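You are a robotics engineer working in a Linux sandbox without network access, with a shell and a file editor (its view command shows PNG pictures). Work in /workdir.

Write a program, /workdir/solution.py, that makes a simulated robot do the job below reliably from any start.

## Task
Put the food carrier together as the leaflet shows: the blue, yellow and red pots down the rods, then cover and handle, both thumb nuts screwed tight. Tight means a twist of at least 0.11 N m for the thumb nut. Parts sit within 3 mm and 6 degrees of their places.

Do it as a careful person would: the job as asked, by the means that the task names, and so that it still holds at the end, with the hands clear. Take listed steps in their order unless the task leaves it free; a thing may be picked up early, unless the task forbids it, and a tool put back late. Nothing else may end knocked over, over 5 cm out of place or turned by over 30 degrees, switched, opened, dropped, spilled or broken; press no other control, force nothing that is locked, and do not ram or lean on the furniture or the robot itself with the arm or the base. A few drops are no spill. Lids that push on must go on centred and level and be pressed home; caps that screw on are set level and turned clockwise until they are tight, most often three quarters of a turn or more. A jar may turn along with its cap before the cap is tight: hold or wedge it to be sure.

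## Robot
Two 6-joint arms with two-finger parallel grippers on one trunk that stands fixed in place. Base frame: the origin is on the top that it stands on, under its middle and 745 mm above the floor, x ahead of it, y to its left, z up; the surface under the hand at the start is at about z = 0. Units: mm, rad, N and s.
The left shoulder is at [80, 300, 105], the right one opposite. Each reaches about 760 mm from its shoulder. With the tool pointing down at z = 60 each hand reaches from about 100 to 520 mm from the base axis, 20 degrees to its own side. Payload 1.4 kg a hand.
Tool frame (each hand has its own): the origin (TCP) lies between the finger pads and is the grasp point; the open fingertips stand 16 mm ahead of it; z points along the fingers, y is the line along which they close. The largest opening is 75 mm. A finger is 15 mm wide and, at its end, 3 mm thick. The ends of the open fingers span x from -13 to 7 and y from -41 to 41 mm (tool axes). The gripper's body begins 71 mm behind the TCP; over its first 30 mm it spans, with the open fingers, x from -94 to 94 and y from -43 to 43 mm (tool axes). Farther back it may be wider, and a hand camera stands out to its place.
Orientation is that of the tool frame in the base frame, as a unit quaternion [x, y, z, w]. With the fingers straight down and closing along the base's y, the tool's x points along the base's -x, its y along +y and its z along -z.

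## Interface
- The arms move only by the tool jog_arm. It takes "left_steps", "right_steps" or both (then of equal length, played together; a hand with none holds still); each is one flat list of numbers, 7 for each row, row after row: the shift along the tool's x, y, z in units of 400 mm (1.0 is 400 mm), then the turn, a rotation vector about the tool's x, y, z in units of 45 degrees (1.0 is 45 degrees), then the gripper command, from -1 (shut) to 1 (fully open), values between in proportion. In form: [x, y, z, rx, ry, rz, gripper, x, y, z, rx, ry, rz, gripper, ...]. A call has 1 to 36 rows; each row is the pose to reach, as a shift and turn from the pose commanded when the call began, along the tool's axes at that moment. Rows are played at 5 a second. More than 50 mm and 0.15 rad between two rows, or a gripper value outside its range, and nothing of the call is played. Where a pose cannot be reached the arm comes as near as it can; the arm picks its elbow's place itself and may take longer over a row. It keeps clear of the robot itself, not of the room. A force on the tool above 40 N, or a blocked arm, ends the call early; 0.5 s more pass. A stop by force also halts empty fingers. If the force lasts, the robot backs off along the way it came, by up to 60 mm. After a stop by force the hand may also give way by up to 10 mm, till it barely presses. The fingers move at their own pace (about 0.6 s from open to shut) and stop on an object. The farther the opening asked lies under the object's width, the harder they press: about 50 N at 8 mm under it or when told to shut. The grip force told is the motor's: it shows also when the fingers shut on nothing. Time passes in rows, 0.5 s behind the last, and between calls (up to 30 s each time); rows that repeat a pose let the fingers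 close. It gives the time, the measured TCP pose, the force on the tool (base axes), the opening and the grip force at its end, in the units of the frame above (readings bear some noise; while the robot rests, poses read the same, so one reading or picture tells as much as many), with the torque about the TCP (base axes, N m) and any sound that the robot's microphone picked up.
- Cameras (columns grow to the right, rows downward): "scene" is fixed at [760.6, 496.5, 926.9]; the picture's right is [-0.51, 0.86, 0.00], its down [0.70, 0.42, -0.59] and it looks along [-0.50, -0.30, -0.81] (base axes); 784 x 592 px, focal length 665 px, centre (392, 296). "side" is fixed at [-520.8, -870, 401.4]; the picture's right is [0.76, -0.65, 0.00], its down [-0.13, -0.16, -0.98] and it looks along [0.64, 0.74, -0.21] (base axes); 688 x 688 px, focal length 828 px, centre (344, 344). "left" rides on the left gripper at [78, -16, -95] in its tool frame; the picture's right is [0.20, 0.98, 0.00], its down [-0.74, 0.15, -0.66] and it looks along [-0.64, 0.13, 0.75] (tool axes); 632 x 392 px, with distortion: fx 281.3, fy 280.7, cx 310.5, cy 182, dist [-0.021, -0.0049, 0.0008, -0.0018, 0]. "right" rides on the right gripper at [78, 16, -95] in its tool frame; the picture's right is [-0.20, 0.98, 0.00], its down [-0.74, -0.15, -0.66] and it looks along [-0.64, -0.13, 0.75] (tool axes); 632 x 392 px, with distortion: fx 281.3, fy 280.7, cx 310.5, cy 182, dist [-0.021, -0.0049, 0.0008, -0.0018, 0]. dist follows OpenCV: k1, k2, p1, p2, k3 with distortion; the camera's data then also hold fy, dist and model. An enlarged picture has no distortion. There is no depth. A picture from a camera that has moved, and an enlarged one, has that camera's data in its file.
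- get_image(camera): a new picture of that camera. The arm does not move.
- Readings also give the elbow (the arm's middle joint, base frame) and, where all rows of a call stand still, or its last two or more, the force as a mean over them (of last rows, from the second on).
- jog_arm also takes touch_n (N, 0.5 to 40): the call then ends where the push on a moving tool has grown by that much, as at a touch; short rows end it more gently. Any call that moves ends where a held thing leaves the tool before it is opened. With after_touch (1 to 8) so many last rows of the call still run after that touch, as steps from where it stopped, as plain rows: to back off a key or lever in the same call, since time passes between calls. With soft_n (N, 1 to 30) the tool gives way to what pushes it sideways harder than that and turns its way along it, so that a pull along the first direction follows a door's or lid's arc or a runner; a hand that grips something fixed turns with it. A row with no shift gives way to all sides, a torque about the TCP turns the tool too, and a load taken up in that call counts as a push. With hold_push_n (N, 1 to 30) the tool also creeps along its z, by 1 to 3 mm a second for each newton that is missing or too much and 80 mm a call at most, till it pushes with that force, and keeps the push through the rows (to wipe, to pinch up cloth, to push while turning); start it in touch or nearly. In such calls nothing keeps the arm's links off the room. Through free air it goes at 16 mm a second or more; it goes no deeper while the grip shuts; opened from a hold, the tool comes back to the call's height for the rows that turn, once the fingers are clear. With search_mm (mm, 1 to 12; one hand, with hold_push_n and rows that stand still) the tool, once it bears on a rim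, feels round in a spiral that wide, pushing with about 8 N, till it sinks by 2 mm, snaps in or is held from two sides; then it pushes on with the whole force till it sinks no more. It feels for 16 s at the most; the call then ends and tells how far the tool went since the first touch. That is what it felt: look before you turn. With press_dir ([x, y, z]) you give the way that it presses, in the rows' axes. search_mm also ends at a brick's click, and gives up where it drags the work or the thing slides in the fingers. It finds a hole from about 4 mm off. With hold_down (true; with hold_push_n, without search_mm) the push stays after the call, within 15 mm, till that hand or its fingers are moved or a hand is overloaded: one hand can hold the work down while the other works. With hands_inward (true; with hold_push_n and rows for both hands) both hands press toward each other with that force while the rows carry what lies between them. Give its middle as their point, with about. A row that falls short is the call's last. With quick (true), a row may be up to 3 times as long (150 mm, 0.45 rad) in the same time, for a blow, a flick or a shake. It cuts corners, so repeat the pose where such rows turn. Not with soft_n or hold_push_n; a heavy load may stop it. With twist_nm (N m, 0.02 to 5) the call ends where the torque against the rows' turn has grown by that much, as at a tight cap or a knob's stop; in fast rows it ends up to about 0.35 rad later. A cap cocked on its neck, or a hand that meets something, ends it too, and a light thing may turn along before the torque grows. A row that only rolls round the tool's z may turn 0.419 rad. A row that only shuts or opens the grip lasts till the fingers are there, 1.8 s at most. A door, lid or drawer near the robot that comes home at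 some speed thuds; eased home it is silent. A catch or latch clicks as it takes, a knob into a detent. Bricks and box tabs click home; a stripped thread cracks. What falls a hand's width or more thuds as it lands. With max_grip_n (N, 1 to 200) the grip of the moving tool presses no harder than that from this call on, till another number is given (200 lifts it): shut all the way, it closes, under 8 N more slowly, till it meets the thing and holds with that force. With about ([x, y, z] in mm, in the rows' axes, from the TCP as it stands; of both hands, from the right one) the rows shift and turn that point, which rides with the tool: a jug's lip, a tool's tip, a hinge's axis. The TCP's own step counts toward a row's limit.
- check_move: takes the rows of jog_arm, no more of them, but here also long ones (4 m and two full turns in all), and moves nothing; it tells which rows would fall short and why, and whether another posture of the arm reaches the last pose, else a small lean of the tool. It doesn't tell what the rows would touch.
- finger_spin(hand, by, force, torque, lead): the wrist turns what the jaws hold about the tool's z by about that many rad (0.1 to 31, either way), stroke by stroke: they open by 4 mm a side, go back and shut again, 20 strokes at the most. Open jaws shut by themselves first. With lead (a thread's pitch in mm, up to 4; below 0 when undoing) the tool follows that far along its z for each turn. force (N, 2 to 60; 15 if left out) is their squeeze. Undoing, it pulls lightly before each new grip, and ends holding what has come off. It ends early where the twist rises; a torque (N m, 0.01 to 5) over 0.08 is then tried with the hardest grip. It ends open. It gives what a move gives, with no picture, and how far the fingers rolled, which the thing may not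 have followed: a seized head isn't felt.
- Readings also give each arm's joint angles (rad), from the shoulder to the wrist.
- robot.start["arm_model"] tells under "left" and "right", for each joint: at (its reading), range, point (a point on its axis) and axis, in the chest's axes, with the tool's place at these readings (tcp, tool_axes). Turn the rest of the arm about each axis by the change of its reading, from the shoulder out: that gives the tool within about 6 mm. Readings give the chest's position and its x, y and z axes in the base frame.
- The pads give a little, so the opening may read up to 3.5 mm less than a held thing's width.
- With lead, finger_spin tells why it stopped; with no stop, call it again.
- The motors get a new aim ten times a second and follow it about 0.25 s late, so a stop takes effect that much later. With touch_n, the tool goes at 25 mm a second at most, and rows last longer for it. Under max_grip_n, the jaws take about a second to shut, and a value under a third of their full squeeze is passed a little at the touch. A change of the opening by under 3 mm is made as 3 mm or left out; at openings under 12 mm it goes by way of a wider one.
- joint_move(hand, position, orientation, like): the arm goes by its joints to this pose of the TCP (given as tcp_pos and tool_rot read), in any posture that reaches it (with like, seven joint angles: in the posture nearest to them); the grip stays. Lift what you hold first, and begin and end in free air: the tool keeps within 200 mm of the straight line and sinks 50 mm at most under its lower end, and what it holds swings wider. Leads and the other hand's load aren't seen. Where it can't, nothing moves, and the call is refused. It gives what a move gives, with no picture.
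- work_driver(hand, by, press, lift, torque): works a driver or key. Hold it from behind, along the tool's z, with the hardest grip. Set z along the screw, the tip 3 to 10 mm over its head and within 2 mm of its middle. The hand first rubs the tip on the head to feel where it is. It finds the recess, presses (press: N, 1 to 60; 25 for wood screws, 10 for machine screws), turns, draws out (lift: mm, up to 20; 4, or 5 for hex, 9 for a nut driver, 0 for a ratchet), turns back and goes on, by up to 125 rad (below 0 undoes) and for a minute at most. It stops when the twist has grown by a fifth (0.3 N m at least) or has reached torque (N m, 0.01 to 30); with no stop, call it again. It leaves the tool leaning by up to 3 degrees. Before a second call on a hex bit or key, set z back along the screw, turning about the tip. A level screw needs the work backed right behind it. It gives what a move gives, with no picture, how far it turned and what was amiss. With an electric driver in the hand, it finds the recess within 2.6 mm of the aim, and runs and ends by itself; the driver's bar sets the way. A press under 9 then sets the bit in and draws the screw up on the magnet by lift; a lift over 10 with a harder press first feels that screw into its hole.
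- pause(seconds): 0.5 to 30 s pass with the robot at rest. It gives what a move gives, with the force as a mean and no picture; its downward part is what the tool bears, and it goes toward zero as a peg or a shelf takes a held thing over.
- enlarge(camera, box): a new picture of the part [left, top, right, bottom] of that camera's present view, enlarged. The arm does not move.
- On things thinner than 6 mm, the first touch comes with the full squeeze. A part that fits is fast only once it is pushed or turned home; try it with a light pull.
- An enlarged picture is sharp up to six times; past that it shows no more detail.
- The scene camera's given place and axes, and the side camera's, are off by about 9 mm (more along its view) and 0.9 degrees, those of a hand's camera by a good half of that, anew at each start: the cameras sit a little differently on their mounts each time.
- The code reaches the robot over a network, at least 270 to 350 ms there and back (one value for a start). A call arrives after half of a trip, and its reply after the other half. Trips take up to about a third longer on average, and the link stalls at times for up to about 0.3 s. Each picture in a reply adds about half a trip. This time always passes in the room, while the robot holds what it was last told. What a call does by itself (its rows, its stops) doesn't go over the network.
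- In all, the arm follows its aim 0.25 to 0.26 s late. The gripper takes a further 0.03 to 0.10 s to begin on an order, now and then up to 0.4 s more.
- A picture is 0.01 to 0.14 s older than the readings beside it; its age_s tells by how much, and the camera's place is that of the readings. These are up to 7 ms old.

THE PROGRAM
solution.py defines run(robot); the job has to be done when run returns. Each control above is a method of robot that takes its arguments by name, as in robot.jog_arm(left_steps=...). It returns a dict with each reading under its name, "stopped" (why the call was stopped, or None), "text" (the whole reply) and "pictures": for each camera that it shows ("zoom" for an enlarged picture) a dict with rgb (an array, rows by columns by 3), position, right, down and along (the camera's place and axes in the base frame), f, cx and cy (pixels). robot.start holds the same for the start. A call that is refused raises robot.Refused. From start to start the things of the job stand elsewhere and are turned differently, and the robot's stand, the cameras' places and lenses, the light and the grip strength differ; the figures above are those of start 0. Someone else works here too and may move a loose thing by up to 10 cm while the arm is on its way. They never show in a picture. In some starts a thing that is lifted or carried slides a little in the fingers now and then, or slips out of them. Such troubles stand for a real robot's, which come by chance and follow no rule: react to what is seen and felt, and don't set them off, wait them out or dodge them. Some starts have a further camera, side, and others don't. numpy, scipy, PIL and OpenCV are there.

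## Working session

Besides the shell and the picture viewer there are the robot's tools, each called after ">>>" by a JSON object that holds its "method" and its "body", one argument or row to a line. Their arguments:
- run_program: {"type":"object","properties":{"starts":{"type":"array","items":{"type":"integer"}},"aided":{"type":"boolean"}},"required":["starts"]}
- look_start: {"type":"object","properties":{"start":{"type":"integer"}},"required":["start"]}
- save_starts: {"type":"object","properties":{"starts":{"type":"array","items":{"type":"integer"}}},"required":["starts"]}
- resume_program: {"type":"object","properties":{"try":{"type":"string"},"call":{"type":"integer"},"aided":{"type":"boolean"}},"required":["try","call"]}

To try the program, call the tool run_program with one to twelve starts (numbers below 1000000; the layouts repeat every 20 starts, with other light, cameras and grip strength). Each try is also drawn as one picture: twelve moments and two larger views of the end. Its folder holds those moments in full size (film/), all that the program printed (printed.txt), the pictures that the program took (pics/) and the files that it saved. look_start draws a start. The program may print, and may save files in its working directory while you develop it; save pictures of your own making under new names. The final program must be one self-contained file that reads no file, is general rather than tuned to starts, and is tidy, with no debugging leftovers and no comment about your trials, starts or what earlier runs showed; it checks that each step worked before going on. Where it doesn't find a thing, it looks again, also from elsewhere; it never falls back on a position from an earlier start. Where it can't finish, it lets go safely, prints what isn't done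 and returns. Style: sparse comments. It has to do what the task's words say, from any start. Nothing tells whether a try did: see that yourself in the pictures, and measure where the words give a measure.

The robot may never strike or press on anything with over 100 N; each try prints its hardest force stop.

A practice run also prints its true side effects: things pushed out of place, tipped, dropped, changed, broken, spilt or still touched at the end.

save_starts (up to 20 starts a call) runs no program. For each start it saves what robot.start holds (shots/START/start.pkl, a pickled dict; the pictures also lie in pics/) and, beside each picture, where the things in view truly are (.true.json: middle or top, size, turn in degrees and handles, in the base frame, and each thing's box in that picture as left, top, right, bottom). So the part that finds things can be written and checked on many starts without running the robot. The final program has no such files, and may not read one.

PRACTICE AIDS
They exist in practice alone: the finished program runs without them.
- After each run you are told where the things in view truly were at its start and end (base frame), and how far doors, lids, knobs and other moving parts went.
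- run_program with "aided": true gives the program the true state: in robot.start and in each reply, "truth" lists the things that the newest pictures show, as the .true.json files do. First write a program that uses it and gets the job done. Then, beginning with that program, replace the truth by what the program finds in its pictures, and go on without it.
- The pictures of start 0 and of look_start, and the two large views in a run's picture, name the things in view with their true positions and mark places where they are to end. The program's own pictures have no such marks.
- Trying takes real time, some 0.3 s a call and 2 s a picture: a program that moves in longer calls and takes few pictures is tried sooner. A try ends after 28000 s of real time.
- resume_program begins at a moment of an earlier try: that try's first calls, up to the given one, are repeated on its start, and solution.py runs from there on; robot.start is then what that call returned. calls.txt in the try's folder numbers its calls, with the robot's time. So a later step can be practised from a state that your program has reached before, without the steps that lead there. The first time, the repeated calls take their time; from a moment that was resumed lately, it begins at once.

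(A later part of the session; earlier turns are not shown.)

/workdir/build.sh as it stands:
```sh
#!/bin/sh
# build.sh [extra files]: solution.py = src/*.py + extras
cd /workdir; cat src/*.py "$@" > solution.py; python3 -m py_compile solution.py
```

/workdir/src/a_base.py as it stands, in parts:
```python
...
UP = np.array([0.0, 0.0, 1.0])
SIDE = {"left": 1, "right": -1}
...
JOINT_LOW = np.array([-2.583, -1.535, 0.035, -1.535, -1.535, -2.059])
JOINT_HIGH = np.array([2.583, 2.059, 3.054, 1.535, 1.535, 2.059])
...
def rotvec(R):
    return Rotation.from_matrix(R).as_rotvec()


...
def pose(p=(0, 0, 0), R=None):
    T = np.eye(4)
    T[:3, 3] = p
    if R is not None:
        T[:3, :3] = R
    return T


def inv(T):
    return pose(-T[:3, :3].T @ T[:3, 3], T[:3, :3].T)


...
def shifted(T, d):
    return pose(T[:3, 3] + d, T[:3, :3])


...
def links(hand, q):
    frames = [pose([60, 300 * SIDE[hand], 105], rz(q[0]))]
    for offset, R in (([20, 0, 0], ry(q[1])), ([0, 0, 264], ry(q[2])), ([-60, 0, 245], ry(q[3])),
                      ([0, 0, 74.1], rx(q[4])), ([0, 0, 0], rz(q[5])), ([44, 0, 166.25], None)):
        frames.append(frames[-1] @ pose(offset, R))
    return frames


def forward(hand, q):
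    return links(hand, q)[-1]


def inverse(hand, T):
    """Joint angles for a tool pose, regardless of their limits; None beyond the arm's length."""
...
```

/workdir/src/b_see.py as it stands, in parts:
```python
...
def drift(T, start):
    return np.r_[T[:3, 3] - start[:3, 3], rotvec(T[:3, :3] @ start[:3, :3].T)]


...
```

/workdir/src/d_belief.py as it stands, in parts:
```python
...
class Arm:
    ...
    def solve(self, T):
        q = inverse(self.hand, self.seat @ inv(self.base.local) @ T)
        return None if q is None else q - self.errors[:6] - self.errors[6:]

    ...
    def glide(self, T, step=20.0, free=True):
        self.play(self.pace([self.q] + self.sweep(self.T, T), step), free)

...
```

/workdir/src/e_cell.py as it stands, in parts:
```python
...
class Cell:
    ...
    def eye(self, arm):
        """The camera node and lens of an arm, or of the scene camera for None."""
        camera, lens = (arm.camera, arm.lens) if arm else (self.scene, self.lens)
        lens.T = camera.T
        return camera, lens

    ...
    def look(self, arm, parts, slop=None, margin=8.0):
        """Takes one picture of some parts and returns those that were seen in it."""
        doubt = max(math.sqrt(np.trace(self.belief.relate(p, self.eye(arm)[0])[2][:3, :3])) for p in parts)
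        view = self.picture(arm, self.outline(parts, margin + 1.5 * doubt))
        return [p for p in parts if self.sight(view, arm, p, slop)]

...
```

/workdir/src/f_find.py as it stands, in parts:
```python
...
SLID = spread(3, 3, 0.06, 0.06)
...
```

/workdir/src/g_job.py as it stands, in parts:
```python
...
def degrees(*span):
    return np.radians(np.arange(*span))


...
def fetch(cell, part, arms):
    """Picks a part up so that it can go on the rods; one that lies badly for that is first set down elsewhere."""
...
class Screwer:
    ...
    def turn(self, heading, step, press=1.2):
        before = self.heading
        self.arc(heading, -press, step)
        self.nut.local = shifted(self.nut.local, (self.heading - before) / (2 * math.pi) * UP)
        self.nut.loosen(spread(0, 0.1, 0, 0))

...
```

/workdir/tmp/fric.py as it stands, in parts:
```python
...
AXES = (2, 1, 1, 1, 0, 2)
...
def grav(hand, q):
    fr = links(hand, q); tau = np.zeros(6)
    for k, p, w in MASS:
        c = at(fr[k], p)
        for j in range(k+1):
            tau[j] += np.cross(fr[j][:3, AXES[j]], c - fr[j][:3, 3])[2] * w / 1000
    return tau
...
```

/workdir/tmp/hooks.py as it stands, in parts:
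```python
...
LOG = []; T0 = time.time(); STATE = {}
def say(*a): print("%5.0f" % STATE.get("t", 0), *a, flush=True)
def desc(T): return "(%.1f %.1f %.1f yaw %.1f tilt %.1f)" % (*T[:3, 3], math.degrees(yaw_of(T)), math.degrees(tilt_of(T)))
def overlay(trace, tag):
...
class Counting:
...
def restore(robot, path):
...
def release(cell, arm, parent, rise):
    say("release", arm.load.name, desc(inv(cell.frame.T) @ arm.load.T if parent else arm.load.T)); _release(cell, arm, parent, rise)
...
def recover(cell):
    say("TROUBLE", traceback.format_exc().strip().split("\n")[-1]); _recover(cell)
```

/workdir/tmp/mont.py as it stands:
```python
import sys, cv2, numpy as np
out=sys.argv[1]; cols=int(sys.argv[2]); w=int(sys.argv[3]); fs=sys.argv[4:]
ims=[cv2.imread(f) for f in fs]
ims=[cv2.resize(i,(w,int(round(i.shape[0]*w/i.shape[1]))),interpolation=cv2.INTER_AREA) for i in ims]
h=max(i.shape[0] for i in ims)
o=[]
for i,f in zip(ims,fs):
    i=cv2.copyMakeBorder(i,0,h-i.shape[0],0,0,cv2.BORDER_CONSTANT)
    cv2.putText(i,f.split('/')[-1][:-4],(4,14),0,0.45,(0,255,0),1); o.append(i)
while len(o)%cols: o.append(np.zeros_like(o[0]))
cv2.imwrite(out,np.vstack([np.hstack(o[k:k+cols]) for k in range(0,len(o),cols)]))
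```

View /workdir/tmp/a.png

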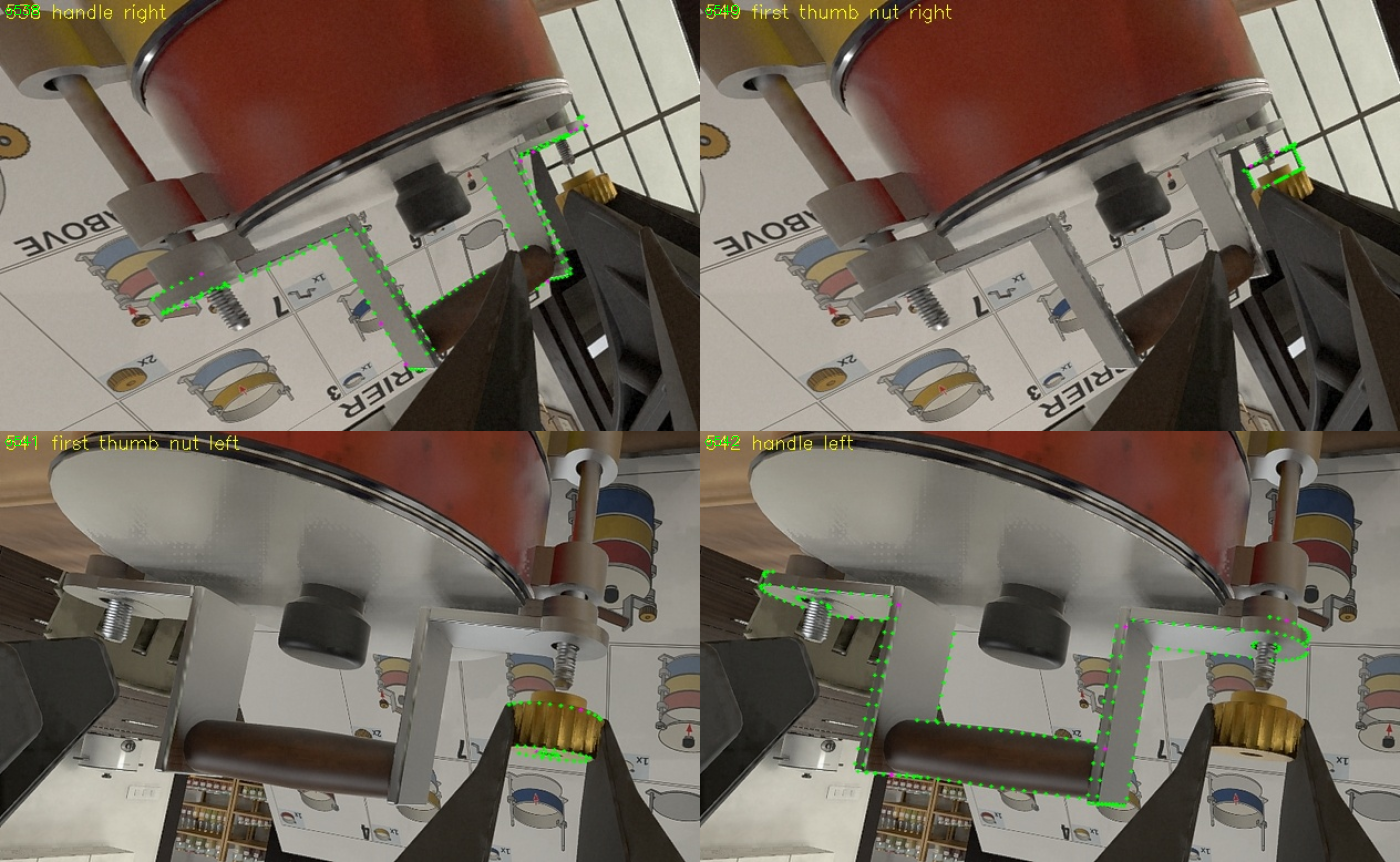

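```bash
cd /workdir
grep CHECKPOINT runs/023_start2/printed.txt | tr '\n' ';'; grep CHECKPOINT runs/023_start1/printed.txt | tr '\n' ';'
python3 - <<'E'
s = open('/workdir/tmp/hooks.py').read()
s = s.replace('''def say(*a): print("%5.0f" % STATE.get("t", 0), *a, flush=True)''', '''def say(*a):
    with open("log.txt", "a") as f: print("%5.0f" % STATE.get("t", 0), *a, file=f)''')
open('/workdir/tmp/hooks.py','w').write(s)
E
cat > tmp/exp.py <<'E'
def run(robot):
    robot = Counting(robot)
    cell = restore(robot, "/workdir/runs/023_start2/cp_red.pkl")
    arm = cell.arms["right"]
    for part in (cell.cover, cell.nuts[1]):
        drops = 0
        for k in range(16):
            try:
                if not arm.load: fetch(cell, part, [arm]); home = arm.T; G0 = part.local
                arm.glide(shifted(home, [[-20, 110, 25], [0, 0, 0]][k % 2]), 28.0 if k < 8 else 40.0)
                cell.look(arm, [part], SLID)
                print(part.name, k, arm.opening, drift(part.local, G0)[:3])
            except Trouble as t:
                print(part.name, k, str(t)[:70]); recover(cell); drops += 1
                if drops > 1: break
        if arm.load:
            arm.glide(shifted(home, -30 * UP), 6.0, False); release(cell, arm, None, 50)
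E
./build.sh tmp/hooks.py tmp/exp.py
```

```text
   94 CHECKPOINT blue call 57;  186 CHECKPOINT yellow call 115;  272 CHECKPOINT red call 169;  386 CHECKPOINT cover call 235;  461 CHECKPOINT handle call 276;  539 CHECKPOINT first call 333;  626 CHECKPOINT second call 395;  626 CHECKPOINT both call 395; 1041 CHECKPOINT down0 call 584; 1333 CHECKPOINT down1 call 670;  126 CHECKPOINT blue call 76;  241 CHECKPOINT yellow call 159;  318 CHECKPOINT red call 205;  387 CHECKPOINT cover call 247;  462 CHECKPOINT handle call 291;  588 CHECKPOINT first call 367;  774 CHECKPOINT second call 501;  774 CHECKPOINT both call 501; 1055 CHECKPOINT down0 call 591; 1387 CHECKPOINT down1 call 720;
```

>>> {"method": "resume_program", "body": {
  "try": "023_start2",
  "call": 169
}}

```text
start 2: the program ran to its end; ended at 517 s after 133 calls; force stops 0; side effects: none; picture: runs/024_start2/film.png
truly, at the start (base frame, mm): carrier frame middle [389.0, 120.0, 76.0], turned -177.0 degrees; blue enamel pot middle [317.0, -117.0, 27.0], turned 1.0 degrees; yellow enamel pot middle [308.0, 553.0, 27.0], turned 2.0 degrees; red enamel pot middle [313.0, 403.0, 27.0], turned 2.0 degrees; enamel cover middle [319.0, -267.0, 20.0], turned 1.0 degrees; carrying handle middle [445.0, 482.0, 32.0], turned -88.0 degrees; thumb nut middle [449.0, -130.0, 13.0], turned -89.0 degrees; thumb nut middle [450.0, -210.0, 13.0], turned -89.0 degrees; cover tray middle [353.0, -192.0, 6.0], turned -89.0 degrees; pot tray middle [345.0, 479.0, 6.0], turned -88.0 degrees; food carrier leaflet middle [611.0, 113.0, 133.0], turned -90.0 degrees; airlock tray middle [505.0, 127.0, -277.0], turned -90.0 degrees
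truly, at the end (base frame, mm): carrier frame middle [389.0, 122.0, 76.0], turned -179.0 degrees; blue enamel pot middle [389.0, 121.0, 28.0], turned 1.0 degrees; yellow enamel pot middle [389.0, 122.0, 68.0], turned 1.0 degrees; red enamel pot middle [389.0, 121.0, 108.0], turned 1.0 degrees; enamel cover middle [256.0, 18.0, 17.0], turned -1.0 degrees; carrying handle middle [445.0, 482.0, 32.0], turned -88.0 degrees; thumb nut middle [449.0, -131.0, 13.0], turned -89.0 degrees; thumb nut middle [427.0, -108.0, 13.0], turned -105.0 degrees; cover tray middle [353.0, -192.0, 6.0], turned -89.0 degrees; food carrier leaflet middle [611.0, 113.0, 133.0], turned -90.0 degrees; pot tray middle [345.0, 479.0, 6.0], turned -88.0 degrees; balcony door left sash middle [289.0, 741.0, 362.0], slid to 0.0 (shut 0.0, open 600.0); airlock tray middle [505.0, 127.0, -277.0], turned -90.0 degrees
truly, parts that move: balcony door left sash slides from 0 (shut) to 600 (open) mm: 0 at the start, 0 to 0 on the way, 0 at the end
cover 0 the right arm was stopped in row 5 (right hand): the held thing left t
cover 1 22.8 [ 0.02 -0.02  0.01]
cover 2 22.8 [ 0.03 -0.02 -0.  ]
cover 3 22.8 [ 0.03 -0.02  0.01]
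cover 4 22.8 [ 0.02 -0.01  0.01]
cover 5 22.8 [ 0.01 -0.01  0.02]
cover 6 22.8 [ 0.   -0.01  0.01]
cover 7 22.8 [-0.01 -0.01  0.03]
cover 8 22.8 [-0.01 -0.01  0.02]
cover 9 22.8 [-0.02 -0.    0.03]
cover 10 22.8 [-0.02 -0.01  0.03]
cover 11 22.8 [-0.03 -0.    0.04]
cover 12 22.8 [-0.04 -0.    0.04]
cover 13 22.8 [-0.05 -0.    0.05]
cover 14 22.8 [-0.05 -0.    0.05]
cover 15 22.8 [-0.06 -0.    0.06]
second thumb nut 0 the right arm was stopped in row 8 (right hand): the held thing left t
second thumb nut 1 the right arm was stopped in row 7 (right hand): the held thing left t
```

```bash
cd /workdir && awk '$1>=612 && $1<=690' runs/023_start1/printed.txt | grep -E "nut|misfit" | grep -v "share 0.0" | cut -c1-140 | sed 's/second thumb //' | head -70
```

```text
  613   see nut right #595 q 0.77 s 0.9 sh 1.00 d [-0.51 -0.12 -0.23] 0.1 (454.0 -95.4 5.0 yaw 0.0 tilt 0.1)
  619   see nut right #596 q 0.79 s 1.2 sh 0.78 d [-3.51 -0.66  0.53] 0.2 (448.4 -96.8 32.8 yaw -0.1 tilt 0.2)
  629   see nut right #597 q 0.73 s 0.2 sh 0.78 d [ 0.05  0.02 -0.02] 0.1 (412.9 99.5 172.1 yaw 33.0 tilt 0.2)
  629   see nut scene #601 q 0.78 s 2.2 sh 0.43 d [ 2.63  6.19 -2.34] 0.2 (416.6 104.7 170.6 yaw 32.9 tilt 0.1)
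  629   see nut left #605 q 0.75 s 2.3 sh 0.44 d [-0.11  1.2   0.49] 3.4 (416.5 105.1 171.5 yaw 33.2 tilt 3.2)
  634   see nut right #609 q 0.76 s 2.1 sh 0.77 d [-2.42 -2.07  0.69] 6.5 (410.0 97.3 164.1 yaw 32.9 tilt 6.8)
  634   see nut scene #613 q 0.75 s 1.6 sh 0.44 d [ 2.37  1.29 -0.81] 5.0 (412.1 98.3 162.3 yaw 33.2 tilt 2.9)
  634   see nut left #617 q 0.74 s 2.4 sh 0.45 d [1.82 0.65 1.94] 4.0 (414.2 98.6 164.2 yaw 30.1 tilt 4.7)
  634 misfit 1.44 [10.89]
  639   see nut right #621 q 0.72 s 1.2 sh 0.67 d [-0.11 -0.29  0.14] 1.1 (414.0 97.8 163.8 yaw 33.4 tilt 0.5)
  639   see nut scene #625 q 0.78 s 0.9 sh 0.47 d [-0.53 -0.27 -0.75] 0.3 (414.4 97.5 164.4 yaw 33.4 tilt 0.7)
  639   miss nut left #629 q 0.63 s 0.6 share 0.53
  639 misfit 2.33 [10.96]
  643   see nut right #633 q 0.72 s 0.7 sh 0.68 d [-0.11 -0.28  0.12] 0.3 (413.0 99.2 154.2 yaw 32.8 tilt 0.7)
  643   see nut scene #637 q 0.73 s 0.3 sh 0.47 d [0.24 0.03 0.38] 1.1 (413.1 99.0 153.9 yaw 33.8 tilt 0.8)
  643   see nut left #641 q 0.71 s 0.6 sh 0.49 d [-0.49  1.45 -0.1 ] 0.9 (412.7 100.4 153.8 yaw 33.7 tilt 0.3)
  643 misfit 2.72 [0.42]
  647   see nut right #645 q 0.73 s 1.0 sh 0.68 d [ 0.77 -0.83  0.06] 0.7 (414.6 98.1 154.6 yaw 32.3 tilt 1.0)
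  647   see nut scene #649 q 0.73 s 2.1 sh 0.47 d [-0.6  -0.43 -0.03] 6.0 (413.9 97.9 155.0 yaw 38.2 tilt 1.1)
  647   see nut left #653 q 0.71 s 0.6 sh 0.49 d [-0.73  1.21 -0.14] 1.4 (413.3 99.1 154.8 yaw 38.3 tilt 0.5)
  647 misfit 2.09 [1.46]
  652   see nut right #657 q 0.76 s 2.3 sh 0.70 d [-1.27 -3.44 -0.61] 7.3 (412.5 95.9 153.8 yaw 32.9 tilt 7.5)
  652   see nut scene #661 q 0.70 s 1.3 sh 0.47 d [0.28 0.37 0.3 ] 0.7 (412.9 95.8 153.3 yaw 32.9 tilt 6.9)
  652   miss nut left #665 q 0.35 s 1.8 share 0.39
  652 misfit 4.60 [-0.05]
  658   see nut right #669 q 0.78 s 0.7 sh 0.73 d [-0.15 -0.21  0.03] 0.4 (414.2 98.4 157.6 yaw 33.0 tilt 0.5)
  658   see nut scene #673 q 0.70 s 1.8 sh 0.51 d [-0.18 -0.52 -0.21] 4.7 (414.9 97.3 157.7 yaw 37.5 tilt 0.3)
  658   miss nut left #677 q 0.45 s 1.5 share 0.33
  658 misfit 2.44 [4.3]
  663   see nut right #681 q 0.78 s 0.7 sh 0.69 d [-0.08 -0.1   0.  ] 0.3 (413.6 98.6 158.2 yaw 32.8 tilt 0.2)
  663   see nut scene #685 q 0.69 s 1.0 sh 0.57 d [-0.2  -0.22 -0.24] 0.9 (413.4 98.4 157.9 yaw 31.9 tilt 0.1)
  663   miss nut left #689 q 0.39 s 2.5 share 0.31
  663 misfit 2.50 [4.47]
  666   see nut right #693 q 0.78 s 0.6 sh 0.69 d [-0.07 -0.11 -0.01] 0.2 (413.5 98.4 160.0 yaw 32.7 tilt 0.1)
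  666   see nut scene #697 q 0.69 s 2.2 sh 0.55 d [ 0.04 -0.36  0.24] 0.4 (413.9 98.0 160.6 yaw 32.5 tilt 0.2)
  666   miss nut left #701 q 0.21 s 0.4 share 0.32
  666 misfit 2.35 [7.23]
  671   see nut right #705 q 0.78 s 0.7 sh 0.69 d [-0.11 -0.19  0.06] 0.3 (413.5 99.3 149.4 yaw 33.0 tilt 0.2)
  671   see nut scene #709 q 0.68 s 0.9 sh 0.57 d [ 0.52 -0.01  0.53] 0.3 (413.7 99.2 149.5 yaw 33.1 tilt 0.2)
  671   miss nut left #713 q 0.30 s 2.2 share 0.31
  671 misfit 1.98 [-3.88]
  675   see nut right #717 q 0.77 s 0.7 sh 0.69 d [-0.05 -0.05 -0.04] 0.3 (414.9 99.2 169.3 yaw 32.7 tilt 0.2)
  675   see nut scene #721 q 0.78 s 1.5 sh 0.57 d [0.59 0.89 0.08] 5.0 (416.2 99.5 169.0 yaw 32.5 tilt 4.9)
  675   see nut left #725 q 0.65 s 2.9 sh 0.33 d [-0.71  0.1  -0.49] 11.7 (415.4 99.7 168.5 yaw 21.1 tilt 5.9)
  675 misfit 0.33 [14.98]
  682   see nut right #729 q 0.70 s 3.7 sh 0.71 d [ 0.15 -0.53  0.58] 3.5 (414.9 97.8 165.7 yaw 33.2 tilt 3.1)
  682   see nut scene #733 q 0.73 s 2.5 sh 0.42 d [0.79 1.09 0.65] 1.1 (414.9 98.9 165.9 yaw 32.2 tilt 2.9)
  682   miss nut left #737 q 0.53 s 2.5 share 0.38
  682 misfit 1.29 [12.27]
  687   see nut right #741 q 0.71 s 1.8 sh 0.71 d [ 0.01 -0.06  0.03] 0.9 (413.8 98.5 153.9 yaw 33.0 tilt 1.2)
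  687   see nut scene #745 q 0.73 s 0.8 sh 0.42 d [0.32 0.22 0.41] 0.3 (414.4 98.2 153.4 yaw 32.7 tilt 1.1)
  687   see nut left #749 q 0.71 s 1.5 sh 0.53 d [0.04 2.95 1.26] 3.7 (414.6 101.1 154.6 yaw 32.7 tilt 2.8)
  687 misfit 1.75 [1.08]
```

```bash
cd /workdir && cat > tmp/fric2.py <<'E'
import pickle, sys, glob
src = open('tmp/fric.py').read().split("for f in sys.argv")[0]; exec(src)
def obs(L, hand, j):
    out = []
    for m in L:
        if m['hand'] != hand or not m['free']: continue
        path = np.r_[m['q0'][j], m['path'][:, j]]; d = np.diff(path); s = np.sign(d[-1]); run = 0
        for x in d[::-1]:
            if np.sign(x) != s: break
            run += abs(x)
        if run < 0.002: continue
        t = grav(hand, m['reading'])[j]; w = 0
        if m['load']:
            w = {'pot': 2.5, 'cover': 1.5, 'handle': 1.0, 'nut': .4}[m['load'][0].split()[-1]]
            fr = links(hand, m['reading']); c = (fr[-1] @ m['load'][1])[:3, 3]; w = np.cross(fr[j][:3, AXES[j]], c - fr[j][:3, 3])[2] * w / 1000
        moved = abs(m['reading'][j] - m['r0'][j])
        out.append((s, math.degrees(run), t, w, math.degrees(m['sent'][-2][j] - m['reading'][j]), math.degrees(moved), *m['reading']))
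    return np.array(out)
for f in sys.argv[1:]:
    L = pickle.load(open(f, 'rb'))
    for hand in SIDE:
        print(f, hand)
        for j in range(6):
            o = obs(L, hand, j); stuck = o[:, 5] < 0.03; o = o[~stuck]
            s, run, t, w, y = o[:, :5].T
            A = np.c_[np.ones(len(s)), t, w, s, s * np.abs(t + w)]
            c = np.linalg.solve(A.T @ A + np.diag([.01, 5, .3, .01, 5]), A.T @ y); r = y - A @ c
            near = np.abs(np.diff(o[:, 6:], axis=0)).max(1) < 0.1; same = s[1:] == s[:-1]
            cc = lambda m: np.corrcoef(r[1:][m], r[:-1][m])[0, 1] if m.sum() > 5 else 0
            print('  j', j, 'n', len(y), 'stuck', stuck.sum(), c, 'sd %.2f small %.2f big %.2f' % (r.std(), r[run < 1].std(), r[run >= 1].std()), 'bias small %.2f' % (r*s)[run < 1].mean(), 'corr same %.2f opp %.2f far %.2f' % (cc(near & same), cc(near & ~same), cc(~near)))
E
python3 tmp/fric2.py runs/023_start1/moves.pkl runs/023_start2/moves.pkl
```

```text
runs/023_start1/moves.pkl left
  j 0 n 85 stuck 0 [-0.032  0.     0.     0.269  0.   ] sd 0.11 small 0.10 big 0.11 bias small -0.01 corr same -0.06 opp 0.56 far 0.09
  j 1 n 109 stuck 0 [0.024 0.006 0.519 0.253 0.085] sd 0.19 small 0.17 big 0.19 bias small 0.03 corr same 0.21 opp 0.65 far 0.27
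  j 2 n 108 stuck 0 [-0.429 -0.048  0.615  0.366  0.03 ] sd 0.30 small 0.18 big 0.31 bias small 0.11 corr same 0.33 opp -0.11 far 0.06
  j 3 n 107 stuck 1 [0.009 0.075 3.494 0.694 0.053] sd 0.28 small 0.21 big 0.29 bias small 0.05 corr same 0.48 opp -0.29 far 0.08
  j 4 n 73 stuck 3 [0.022 0.157 0.573 0.704 0.048] sd 0.19 small 0.18 big 0.20 bias small -0.07 corr same 0.52 opp 0.00 far 0.30
  j 5 n 89 stuck 1 [-0.064  0.002  1.186  0.465 -0.035] sd 0.24 small 0.32 big 0.20 bias small -0.16 corr same 0.73 opp 0.35 far -0.01
runs/023_start1/moves.pkl right
  j 0 n 66 stuck 0 [0.248 0.    0.    0.352 0.   ] sd 0.15 small 0.09 big 0.17 bias small 0.01 corr same 0.06 opp 0.06 far 0.41
  j 1 n 86 stuck 2 [0.142 0.078 0.49  0.523 0.054] sd 0.24 small 0.27 big 0.22 bias small -0.03 corr same 0.17 opp -0.15 far -0.13
  j 2 n 91 stuck 0 [0.983 0.078 0.794 0.071 0.057] sd 0.49 small 0.51 big 0.47 bias small -0.02 corr same 0.37 opp -0.21 far 0.50
  j 3 n 91 stuck 0 [-0.585 -0.049  0.879  0.24   0.081] sd 0.44 small 0.30 big 0.47 bias small -0.11 corr same 0.33 opp 0.19 far 0.40
  j 4 n 72 stuck 0 [ 0.035 -0.109  0.115  0.575 -0.015] sd 0.20 small 0.21 big 0.19 bias small -0.03 corr same 0.30 opp 0.24 far -0.40
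  j 5 n 77 stuck 0 [ 0.151 -0.    -0.     0.442 -0.002] sd 0.19 small 0.18 big 0.20 bias small -0.04 corr same 0.16 opp -0.12 far 0.11
runs/023_start2/moves.pkl left
  j 0 n 98 stuck 0 [0.02  0.    0.    0.351 0.   ] sd 0.11 small 0.07 big 0.12 bias small -0.03 corr same 0.17 opp -0.13 far 0.27
  j 1 n 120 stuck 3 [-0.189 -0.012  0.465  0.197  0.085] sd 0.19 small 0.20 big 0.19 bias small 0.01 corr same 0.02 opp 0.31 far 0.39
  j 2 n 130 stuck 1 [ 0.389  0.136  0.394 -0.435  0.179] sd 0.33 small 0.34 big 0.32 bias small -0.07 corr same 0.11 opp 0.26 far 0.41
  j 3 n 123 stuck 0 [-0.119  0.125  2.335  0.521  0.117] sd 0.24 small 0.32 big 0.23 bias small -0.13 corr same 0.36 opp 0.27 far 0.08
  j 4 n 96 stuck 2 [-0.078  0.038  0.926  0.699  0.065] sd 0.22 small 0.27 big 0.17 bias small -0.15 corr same 0.11 opp 0.00 far -0.06
  j 5 n 98 stuck 0 [ 0.085 -0.007  0.418  0.278  0.003] sd 0.17 small 0.17 big 0.17 bias small -0.01 corr same 0.18 opp 0.00 far 0.36
runs/023_start2/moves.pkl right
  j 0 n 30 stuck 0 [-0.07   0.     0.     0.395  0.   ] sd 0.17 small 0.06 big 0.18 bias small 0.02 corr same 0.00 opp 0.00 far 0.12
  j 1 n 39 stuck 0 [0.015 0.056 0.565 0.438 0.062] sd 0.20 small 0.27 big 0.18 bias small -0.13 corr same 0.00 opp -0.14 far -0.07
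  j 2 n 42 stuck 1 [ 0.17   0.009  0.744  0.775 -0.068] sd 0.25 small 0.28 big 0.24 bias small -0.18 corr same 0.18 opp -0.00 far -0.04
  j 3 n 42 stuck 0 [-0.233  0.048  1.31   0.477 -0.068] sd 0.31 small 0.26 big 0.31 bias small -0.19 corr same -0.01 opp 0.52 far 0.06
  j 4 n 29 stuck 1 [-0.126  0.039  0.029  0.664  0.006] sd 0.22 small 0.23 big 0.20 bias small -0.02 corr same 0.00 opp 0.00 far -0.34
  j 5 n 30 stuck 0 [-0.055 -0.003  0.     0.476 -0.003] sd 0.16 small 0.12 big 0.17 bias small -0.04 corr same 0.00 opp 0.00 far 0.26
```

```bash
cd /workdir && python3 - <<'E'
import pickle
exec(open('src/a_base.py').read())
np.set_printoptions(precision=2, suppress=True, linewidth=200)
for k in range(20):
    s = pickle.load(open(f'shots/{k}/start.pkl','rb'))
    out = []
    for h in SIDE:
        R = Rotation.from_quat(s[h+'_tool_rot']).as_matrix()
        out += [np.array(s[h+'_tcp_pos']), np.degrees(rotvec(R @ np.diag([-1,1,-1.])))]
    print(k, *out)
print(s['text'][:1500] if 'text' in s else s.keys())
E
```

```text
0 [397.4 294.4 114.9] [-0.57  0.57  0.11] [ 398.9 -294.3  119.9] [0.8  1.03 0.  ]
1 [398.7 294.4 128.2] [-0.8   0.46  0.34] [ 395.9 -294.6  122.8] [ 0.69  1.6  -0.23]
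2 [399.4 294.3 117.7] [-0.69  0.11  0.  ] [ 397.8 -294.4  121.4] [ 0.69  1.26 -0.23]
3 [393.  295.1 141.7] [-0.57  1.72  0.11] [ 398.1 -295.8  121.3] [0.23 1.15 0.  ]
4 [206.8 518.7 118.4] [0.11 0.46 0.23] [ 394.4 -294.5  125.3] [0.8  1.95 0.  ]
5 [397.7 293.9 126. ] [-0.8   0.46  0.11] [ 394.1 -294.7  125.6] [0.57 2.06 0.  ]
6 [392.8 294.5 118.9] [-0.46  1.72  0.23] [ 398.5 -294.7  120.8] [ 0.57  1.26 -0.11]
7 [398.3 295.  115.4] [-0.57  0.34  0.23] [ 398.  -295.   120.5] [ 0.57  1.26 -0.34]
8 [397.7 294.3 115.1] [-0.8   0.57  0.23] [ 398.  -295.2  120.5] [ 0.46  1.38 -0.23]
9 [400.  295.1 113.7] [-0.46  0.    0.23] [ 398.5 -294.5  120.8] [ 0.69  1.26 -0.23]
10 [398.7 294.9 115. ] [-0.57  0.34  0.23] [ 398.5 -295.2  120.2] [ 0.46  1.38 -0.46]
11 [396.5 296.2 112.4] [-0.46  1.26 -0.46] [ 398.9 -295.4  120.5] [ 0.46  1.15 -0.23]
12 [401.5 297.6 113.3] [0.34 0.46 0.23] [ 398.4 -294.6  120.4] [ 0.69  1.26 -0.11]
13 [397.1 294.5 114.5] [-0.69  0.69  0.11] [ 399.1 -294.2  120.3] [0.57 1.03 0.  ]
14 [398.2 294.4 115.8] [-0.69  0.34  0.  ] [ 398.4 -294.6  120.7] [ 0.57  1.26 -0.11]
15 [398.2 295.  115.6] [-0.46  0.34  0.23] [ 398.2 -295.1  120.7] [0.8  1.37 0.8 ]
16 [397.1 295.  116. ] [-0.69  0.57  0.23] [ 398.6 -295.5  121.2] [ 0.46  1.03 -0.34]
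17 [400.8 298.1 105.3] [-0.23 -0.34  0.11] [ 399.3 -294.6  120.4] [ 0.69  0.92 -0.34]
18 [397.9 295.1 125.6] [-0.57  0.46  0.23] [ 394.1 -294.9  125.4] [0.57 1.95 0.  ]
19 [398.5 293.9 115.9] [-0.69  0.34  0.11] [ 397.  -294.9  121.8] [ 0.57  1.49 -0.11]
time_s: 0.0
left_tcp_pos: [398.5, 293.9, 115.9]
left_tool_rot: [-0.001, 1.0, -0.006, -0.003]
left_wrist_force: [-0.2, 1.1, 0.3]
left_torque: [-0.03, -0.02, 0.0]
left_finger_gap: 75.0
left_grasp_force: 0.0
left_joint angles: [0.01, 0.436, 0.0, 1.326, 1.382, 1.559, 0.012]
left_elbow: [192.1, 299.0, 344.1]
right_tcp_pos: [397.0, -294.9, 121.8]
right_tool_rot: [0.001, 1.0, 0.005, -0.013]
right_wrist_force: [0.8, 0.6, -0.1]
right_torque: [0.01, 0.05, -0.01]
right_finger_gap: 75.0
right_grasp_force: 0.1
right_joint angles: [0.009, 0.454, 0.0, 1.283, 1.429, 1.56, 0.01]
right_elbow: [196.0, -298.9, 341.9]
chest position: [0.0, -0.0, 104.9]
chest axes: [[1.0, 0.0, 0.0], [0.0, 1.0, 0.0], [0.0, 0.0, 1.0]]
```

```bash
cd /workdir && cat > tmp/fric3.py <<'E'
import pickle, sys, glob
src = open('tmp/fric.py').read().split("for f in sys.argv")[0]; exec(src)
from scipy.optimize import least_squares
def fitD(ms, hand, T0):
    rows = []
    for m in ms:
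        S = np.zeros(6)
        for j in range(6):
            d = np.diff(np.r_[m['q0'][j], m['path'][:, j]]); s = np.sign(d[-1]); run = 0
            for x in d[::-1]:
                if np.sign(x) != s: break
                run += abs(x)
            S[j] = s * (run > 0.004)
        w = np.zeros(6)
        if m['load']:
            W = {'pot': 2.5, 'cover': 1.5, 'handle': 1.0, 'nut': .4}[m['load'][0].split()[-1]]
            fr = links(hand, m['reading']); c = (fr[-1] @ m['load'][1])[:3, 3]
            w = np.array([np.cross(fr[j][:3, AXES[j]], c - fr[j][:3, 3])[2] * W / 1000 for j in range(6)])
        rows.append((forward(hand, m['sent'][-2]), m['reading'], S, grav(hand, m['reading']), w))
    K = np.array([80, 80, 80, 10, 10, 10.])
    def res(x, useD=True):
        D = pose(T0[:3, 3] + x[:3], turn(x[3:6] / 57.3) @ T0[:3, :3]) @ inv(T0) if useD else np.eye(4); out = []
        for C, r, S, g, w in rows:
            q = inverse(hand, D @ C)
            if q is None: q = r
            out.append(np.abs(S) * (np.degrees(q - r - w / K) - S * (x[6:12] + x[12] * np.abs(g + w)) - x[13] * g / K * 57.3))
        return np.r_[np.ravel(out), x[:6] * 0.01]
    a = least_squares(res, np.zeros(14)); b = least_squares(lambda x: res(x, False), np.zeros(14))
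    sd = lambda f: np.sqrt((f.fun[:-6].reshape(-1, 6) ** 2).sum(0) / np.abs([r[2] for r in rows]).sum(0))
    print(hand, len(rows), 'true0', T0[:3, 3] + a.x[:3], np.degrees(rotvec(turn(a.x[3:6] / 57.3) @ T0[:3, :3] @ np.diag([-1, 1, -1.]))), 'D', a.x[:6])
    print('    fr', a.x[6:], 'sd', sd(a), 'noD', sd(b))
np.set_printoptions(precision=2, suppress=True, linewidth=200)
for f, n in zip(sys.argv[1::2], sys.argv[2::2]):
    L = pickle.load(open(f, 'rb'))
    for hand in SIDE:
        ms = [m for m in L if m['hand'] == hand]
        T0 = forward(hand, ms[0]['c0'])
        for k in range(1, len(ms)):
            if np.abs(ms[k]['c0'] - np.clip(ms[k-1]['sent'][-1], JOINT_LOW, JOINT_HIGH)).max() > 0.02: ms = ms[:k]; break
        fitD([m for m in ms if m['free']], hand, T0)
E
python3 tmp/fric3.py runs/023_start1/moves.pkl 1 runs/023_start2/moves.pkl 2 runs/023_start3/moves.pkl 3
```

```text
left 76 true0 [398.81 294.55 128.12] [-0.81  0.32  0.31] D [ 0.11  0.15 -0.08 -0.   -0.13 -0.04]
    fr [0.26 0.26 0.13 0.63 0.61 0.48 0.08 0.01] sd [0.09 0.17 0.29 0.31 0.14 0.19] noD [0.1  0.22 0.37 0.34 0.16 0.23]
right 96 true0 [ 397.65 -295.45  123.18] [ 0.66  1.61 -0.31] D [ 1.75 -0.85  0.38 -0.03  0.01 -0.08]
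    fr [ 0.3   0.06 -0.11  0.25  0.51  0.46  0.11  0.02] sd [0.16 0.25 0.42 0.36 0.2  0.18] noD [0.28 0.35 0.84 0.53 0.24 0.23]
left 137 true0 [398.03 293.96 116.51] [-0.75  0.43  0.  ] D [-1.37 -0.34 -1.19 -0.06  0.31  0.  ]
    fr [ 0.35  0.13 -0.01  0.48  0.65  0.27  0.09  0.01] sd [0.11 0.21 0.31 0.27 0.17 0.15] noD [0.12 0.23 0.37 0.27 0.21 0.2 ]
right 12 true0 [ 398.09 -294.95  121.36] [ 0.62  1.35 -0.23] D [ 0.29 -0.55 -0.04 -0.07  0.09 -0.  ]
    fr [0.27 0.38 0.26 0.45 0.6  0.46 0.05 0.01] sd [0.07 0.23 0.2  0.23 0.19 0.1 ] noD [0.08 0.26 0.27 0.27 0.21 0.14]
left 144 true0 [393.02 295.04 141.29] [-0.58  1.76  0.12] D [ 0.02 -0.06 -0.41 -0.01  0.04  0.  ]
    fr [0.27 0.29 0.22 0.61 0.46 0.34 0.07 0.02] sd [0.16 0.18 0.22 0.51 0.22 0.18] noD [0.15 0.18 0.22 0.51 0.22 0.18]
right 29 true0 [ 397.81 -295.94  121.17] [0.18 1.26 0.  ] D [-0.29 -0.14 -0.13 -0.05  0.11  0.  ]
    fr [0.2  0.45 0.35 0.56 0.47 0.34 0.04 0.01] sd [0.14 0.18 0.26 0.25 0.2  0.17] noD [0.14 0.18 0.29 0.26 0.21 0.18]
```

```bash
cd /workdir && python3 - <<'E'
import pickle, numpy as np
np.set_printoptions(precision=2, suppress=True, linewidth=220, floatmode='fixed')
L = pickle.load(open('/workdir/runs/023_start1/moves.pkl','rb'))
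ms = [m for m in L if m['hand']=='right' and m['load']]
print(ms[2]['path'][-1])
for m in ms[2:16]:
    print('want', np.degrees(m['path'][-1]-m['q0']), 'got', np.degrees(m['q']-m['q0']), 'c-r', np.degrees(m['sent'][-2]-m['reading']))
E
```

```text
[ 0.74  0.55  1.00  0.93 -0.36 -0.47]
want [ 1.25 -3.36  5.82 -3.52  5.15  1.44] got [ 1.33 -3.25  6.46 -3.77  4.93  1.58] c-r [ 0.56 -1.40  0.25 -0.65  0.75  0.57]
want [-2.22  2.50 -2.91  2.06 -6.86 -1.48] got [-2.23  2.42 -3.32  2.45 -6.57 -1.29] c-r [-0.12  0.51 -0.22 -0.31 -0.79 -0.47]
want [ 0.51  0.07  1.19 -1.35  1.22  0.27] got [ 0.63  0.35  1.35 -1.32  1.39  0.37] c-r [ 0.50 -0.17  0.55 -0.86  0.38  0.54]
want [-0.00  0.30 -1.24  0.71  0.84  0.48] got [ 0.00  0.61 -1.39  0.80  0.85  0.75] c-r [ 0.29  0.15 -0.36 -0.15  0.48  0.33]
want [ 0.71 -1.42  2.12 -2.60  3.59  5.52] got [ 0.65 -1.11  2.18 -2.61  3.33  5.34] c-r [ 0.63 -1.67  0.60 -0.85  0.75  0.68]
want [ -0.20  -6.70  13.34 -13.87  -0.72   0.92] got [ -0.24  -6.42  12.86 -13.34  -0.77   0.78] c-r [-0.09 -1.76  1.12 -1.44 -0.52  0.71]
want [ 1.27 -1.13  2.24 -2.82  4.36  4.27] got [ 1.06 -1.15  2.23 -2.71  4.12  4.17] c-r [ 0.81 -1.56  0.83 -1.24  0.86  0.73]
want [-0.27  0.68 -0.71  0.14 -0.86 -0.82] got [-0.22  0.44 -1.11  0.65 -0.74 -0.77] c-r [-0.14  0.52 -0.01 -0.77 -0.63 -0.40]
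want [-0.07  0.58  1.87 -2.24 -0.34 -0.27] got [-0.06  0.46  1.84 -2.22 -0.63 -0.28] c-r [ 0.05  0.48  0.90 -1.25 -0.27 -0.36]
want [-0.01  0.91 -5.50  4.72  0.31  0.02] got [ 0.00  0.90 -5.76  4.76  0.39  0.00] c-r [ 0.16  0.38  0.00 -0.48  0.60  0.23]
want [ -0.91   9.73 -17.42  16.85  -5.73 -12.88] got [ -1.06   9.50 -17.83  17.10  -5.64 -12.84] c-r [ 0.05  0.60  0.26 -0.64 -0.68 -0.41]
want [-0.87 -2.55  7.30 -6.65 -2.66 -0.04] got [-0.61 -2.12  7.46 -6.69 -2.55 -0.08] c-r [-0.30 -1.94  0.81 -1.17 -0.75  0.05]
want [-0.30  3.83 -7.94  7.00 -0.41 -0.37] got [-0.42  3.64 -7.87  6.71 -0.72 -0.59] c-r [-0.02  0.58 -0.09 -0.17 -0.38 -0.17]
want [  0.14  -6.39  13.27 -12.95   0.07  -0.25] got [  0.21  -6.31  13.26 -12.63   0.18  -0.50] c-r [ 0.61 -1.73  0.91 -1.50  0.31 -0.05]
```

```bash
cd /workdir
python3 - <<'E'
import json, glob
for k in range(20):
    f = [x for x in glob.glob(f'/workdir/shots/{k}/pics/*scene*true.json')][0]
    t = json.load(open(f)); t = t if isinstance(t, list) else t.get('things', t)
    print(k, [(x['name'][:5], [round(v) for v in x['centre'][:2]], x['size'], round(x['yaw'])) for x in t if x['name'] in ('cover tray', 'pot tray', 'food carrier leaflet')], [([round(v) for v in x['centre'][:2]], round(x['yaw'])) for x in t if 'frame' in x['name']])
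E
rm -f tmp/a.png; python3 tmp/mont.py tmp/a.png 3 520 shots/{1,4,7,11,14,17}/pics/*scene.png
```

```text
0 [('cover', [355, -208], [310.0, 290.0, 12.0], -90), ('pot t', [342, 475], [310.0, 290.0, 12.0], -90), ('food ', [605, 127], [420.0, 193.0, 265.0], -90)] [([389, 76], 127)]
1 [('cover', [355, -158], [310.0, 290.0, 12.0], -90), ('food ', [609, 262], [420.0, 193.0, 265.0], -91), ('pot t', [343, 532], [310.0, 290.0, 12.0], -88)] [([389, 165], -72)]
2 [('cover', [353, -192], [310.0, 290.0, 12.0], -89), ('pot t', [345, 479], [310.0, 290.0, 12.0], -88), ('food ', [611, 113], [420.0, 193.0, 265.0], -90)] [([389, 120], -177)]
3 [('cover', [355, -208], [310.0, 290.0, 12.0], -90), ('pot t', [355, 462], [310.0, 290.0, 12.0], -90), ('food ', [605, 127], [420.0, 193.0, 265.0], -90)] [([400, 175], 80)]
4 [('cover', [353, -164], [310.0, 290.0, 12.0], -91), ('pot t', [355, 512], [310.0, 290.0, 12.0], -90)] [([394, 165], -116)]
5 [('cover', [355, -208], [310.0, 290.0, 12.0], -90), ('pot t', [342, 469], [310.0, 290.0, 12.0], -92), ('food ', [605, 127], [420.0, 193.0, 265.0], -90)] [([385, 116], 9)]
6 [('cover', [351, -180], [310.0, 290.0, 12.0], -90), ('pot t', [341, 471], [310.0, 290.0, 12.0], -92), ('food ', [610, 95], [420.0, 193.0, 265.0], -90)] [([367, 98], 98)]
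7 [('cover', [355, -208], [310.0, 290.0, 12.0], -90), ('pot t', [342, 496], [310.0, 290.0, 12.0], -91), ('food ', [609, 135], [420.0, 193.0, 265.0], -90)] [([376, 119], -85)]
8 [('cover', [355, -208], [310.0, 290.0, 12.0], -90), ('pot t', [355, 462], [310.0, 290.0, 12.0], -90), ('food ', [605, 127], [420.0, 193.0, 265.0], -90)] [([375, 75], -88)]
9 [('cover', [355, -258], [310.0, 290.0, 12.0], -90), ('pot t', [355, 412], [310.0, 290.0, 12.0], -90), ('food ', [605, 77], [420.0, 193.0, 265.0], -90)] [([391, 64], 125)]
10 [('cover', [355, -208], [310.0, 290.0, 12.0], -90), ('pot t', [355, 462], [310.0, 290.0, 12.0], -90), ('food ', [605, 127], [420.0, 193.0, 265.0], -90)] [([390, 73], -19)]
11 [('cover', [355, -208], [310.0, 290.0, 12.0], -90), ('pot t', [355, 462], [310.0, 290.0, 12.0], -90), ('food ', [608, 133], [420.0, 193.0, 265.0], -89)] [([396, 168], 112)]
12 [('cover', [355, -208], [310.0, 290.0, 12.0], -90), ('pot t', [355, 462], [310.0, 290.0, 12.0], -90), ('food ', [607, 132], [420.0, 193.0, 265.0], -90)] [([377, 164], -96)]
13 [('cover', [355, -208], [310.0, 290.0, 12.0], -90), ('pot t', [355, 462], [310.0, 290.0, 12.0], -90), ('food ', [609, 120], [420.0, 193.0, 265.0], -90)] [([368, 158], -81)]
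14 [('cover', [355, -208], [310.0, 290.0, 12.0], -90), ('pot t', [334, 467], [310.0, 290.0, 12.0], -91), ('food ', [605, 127], [420.0, 193.0, 265.0], -90)] [([392, 142], -97)]
15 [('cover', [355, -258], [310.0, 290.0, 12.0], -90), ('pot t', [345, 440], [310.0, 290.0, 12.0], -92), ('food ', [609, 160], [420.0, 193.0, 265.0], -90)] [([382, 63], 109)]
16 [('cover', [355, -208], [310.0, 290.0, 12.0], -90), ('pot t', [355, 462], [310.0, 290.0, 12.0], -90), ('food ', [607, 121], [420.0, 193.0, 265.0], -89)] [([387, 164], -74)]
17 [('cover', [355, -208], [310.0, 290.0, 12.0], -90), ('pot t', [355, 462], [310.0, 290.0, 12.0], -90), ('food ', [605, 127], [420.0, 193.0, 265.0], -90)] [([395, 165], 90)]
18 [('cover', [352, -221], [310.0, 290.0, 12.0], -90), ('pot t', [355, 462], [310.0, 290.0, 12.0], -90), ('food ', [605, 127], [420.0, 193.0, 265.0], -90)] [([376, 121], -73)]
19 [('cover', [355, -208], [310.0, 290.0, 12.0], -90), ('pot t', [355, 462], [310.0, 290.0, 12.0], -90), ('food ', [609, 125], [420.0, 193.0, 265.0], -89)] [([378, 155], 74)]
```

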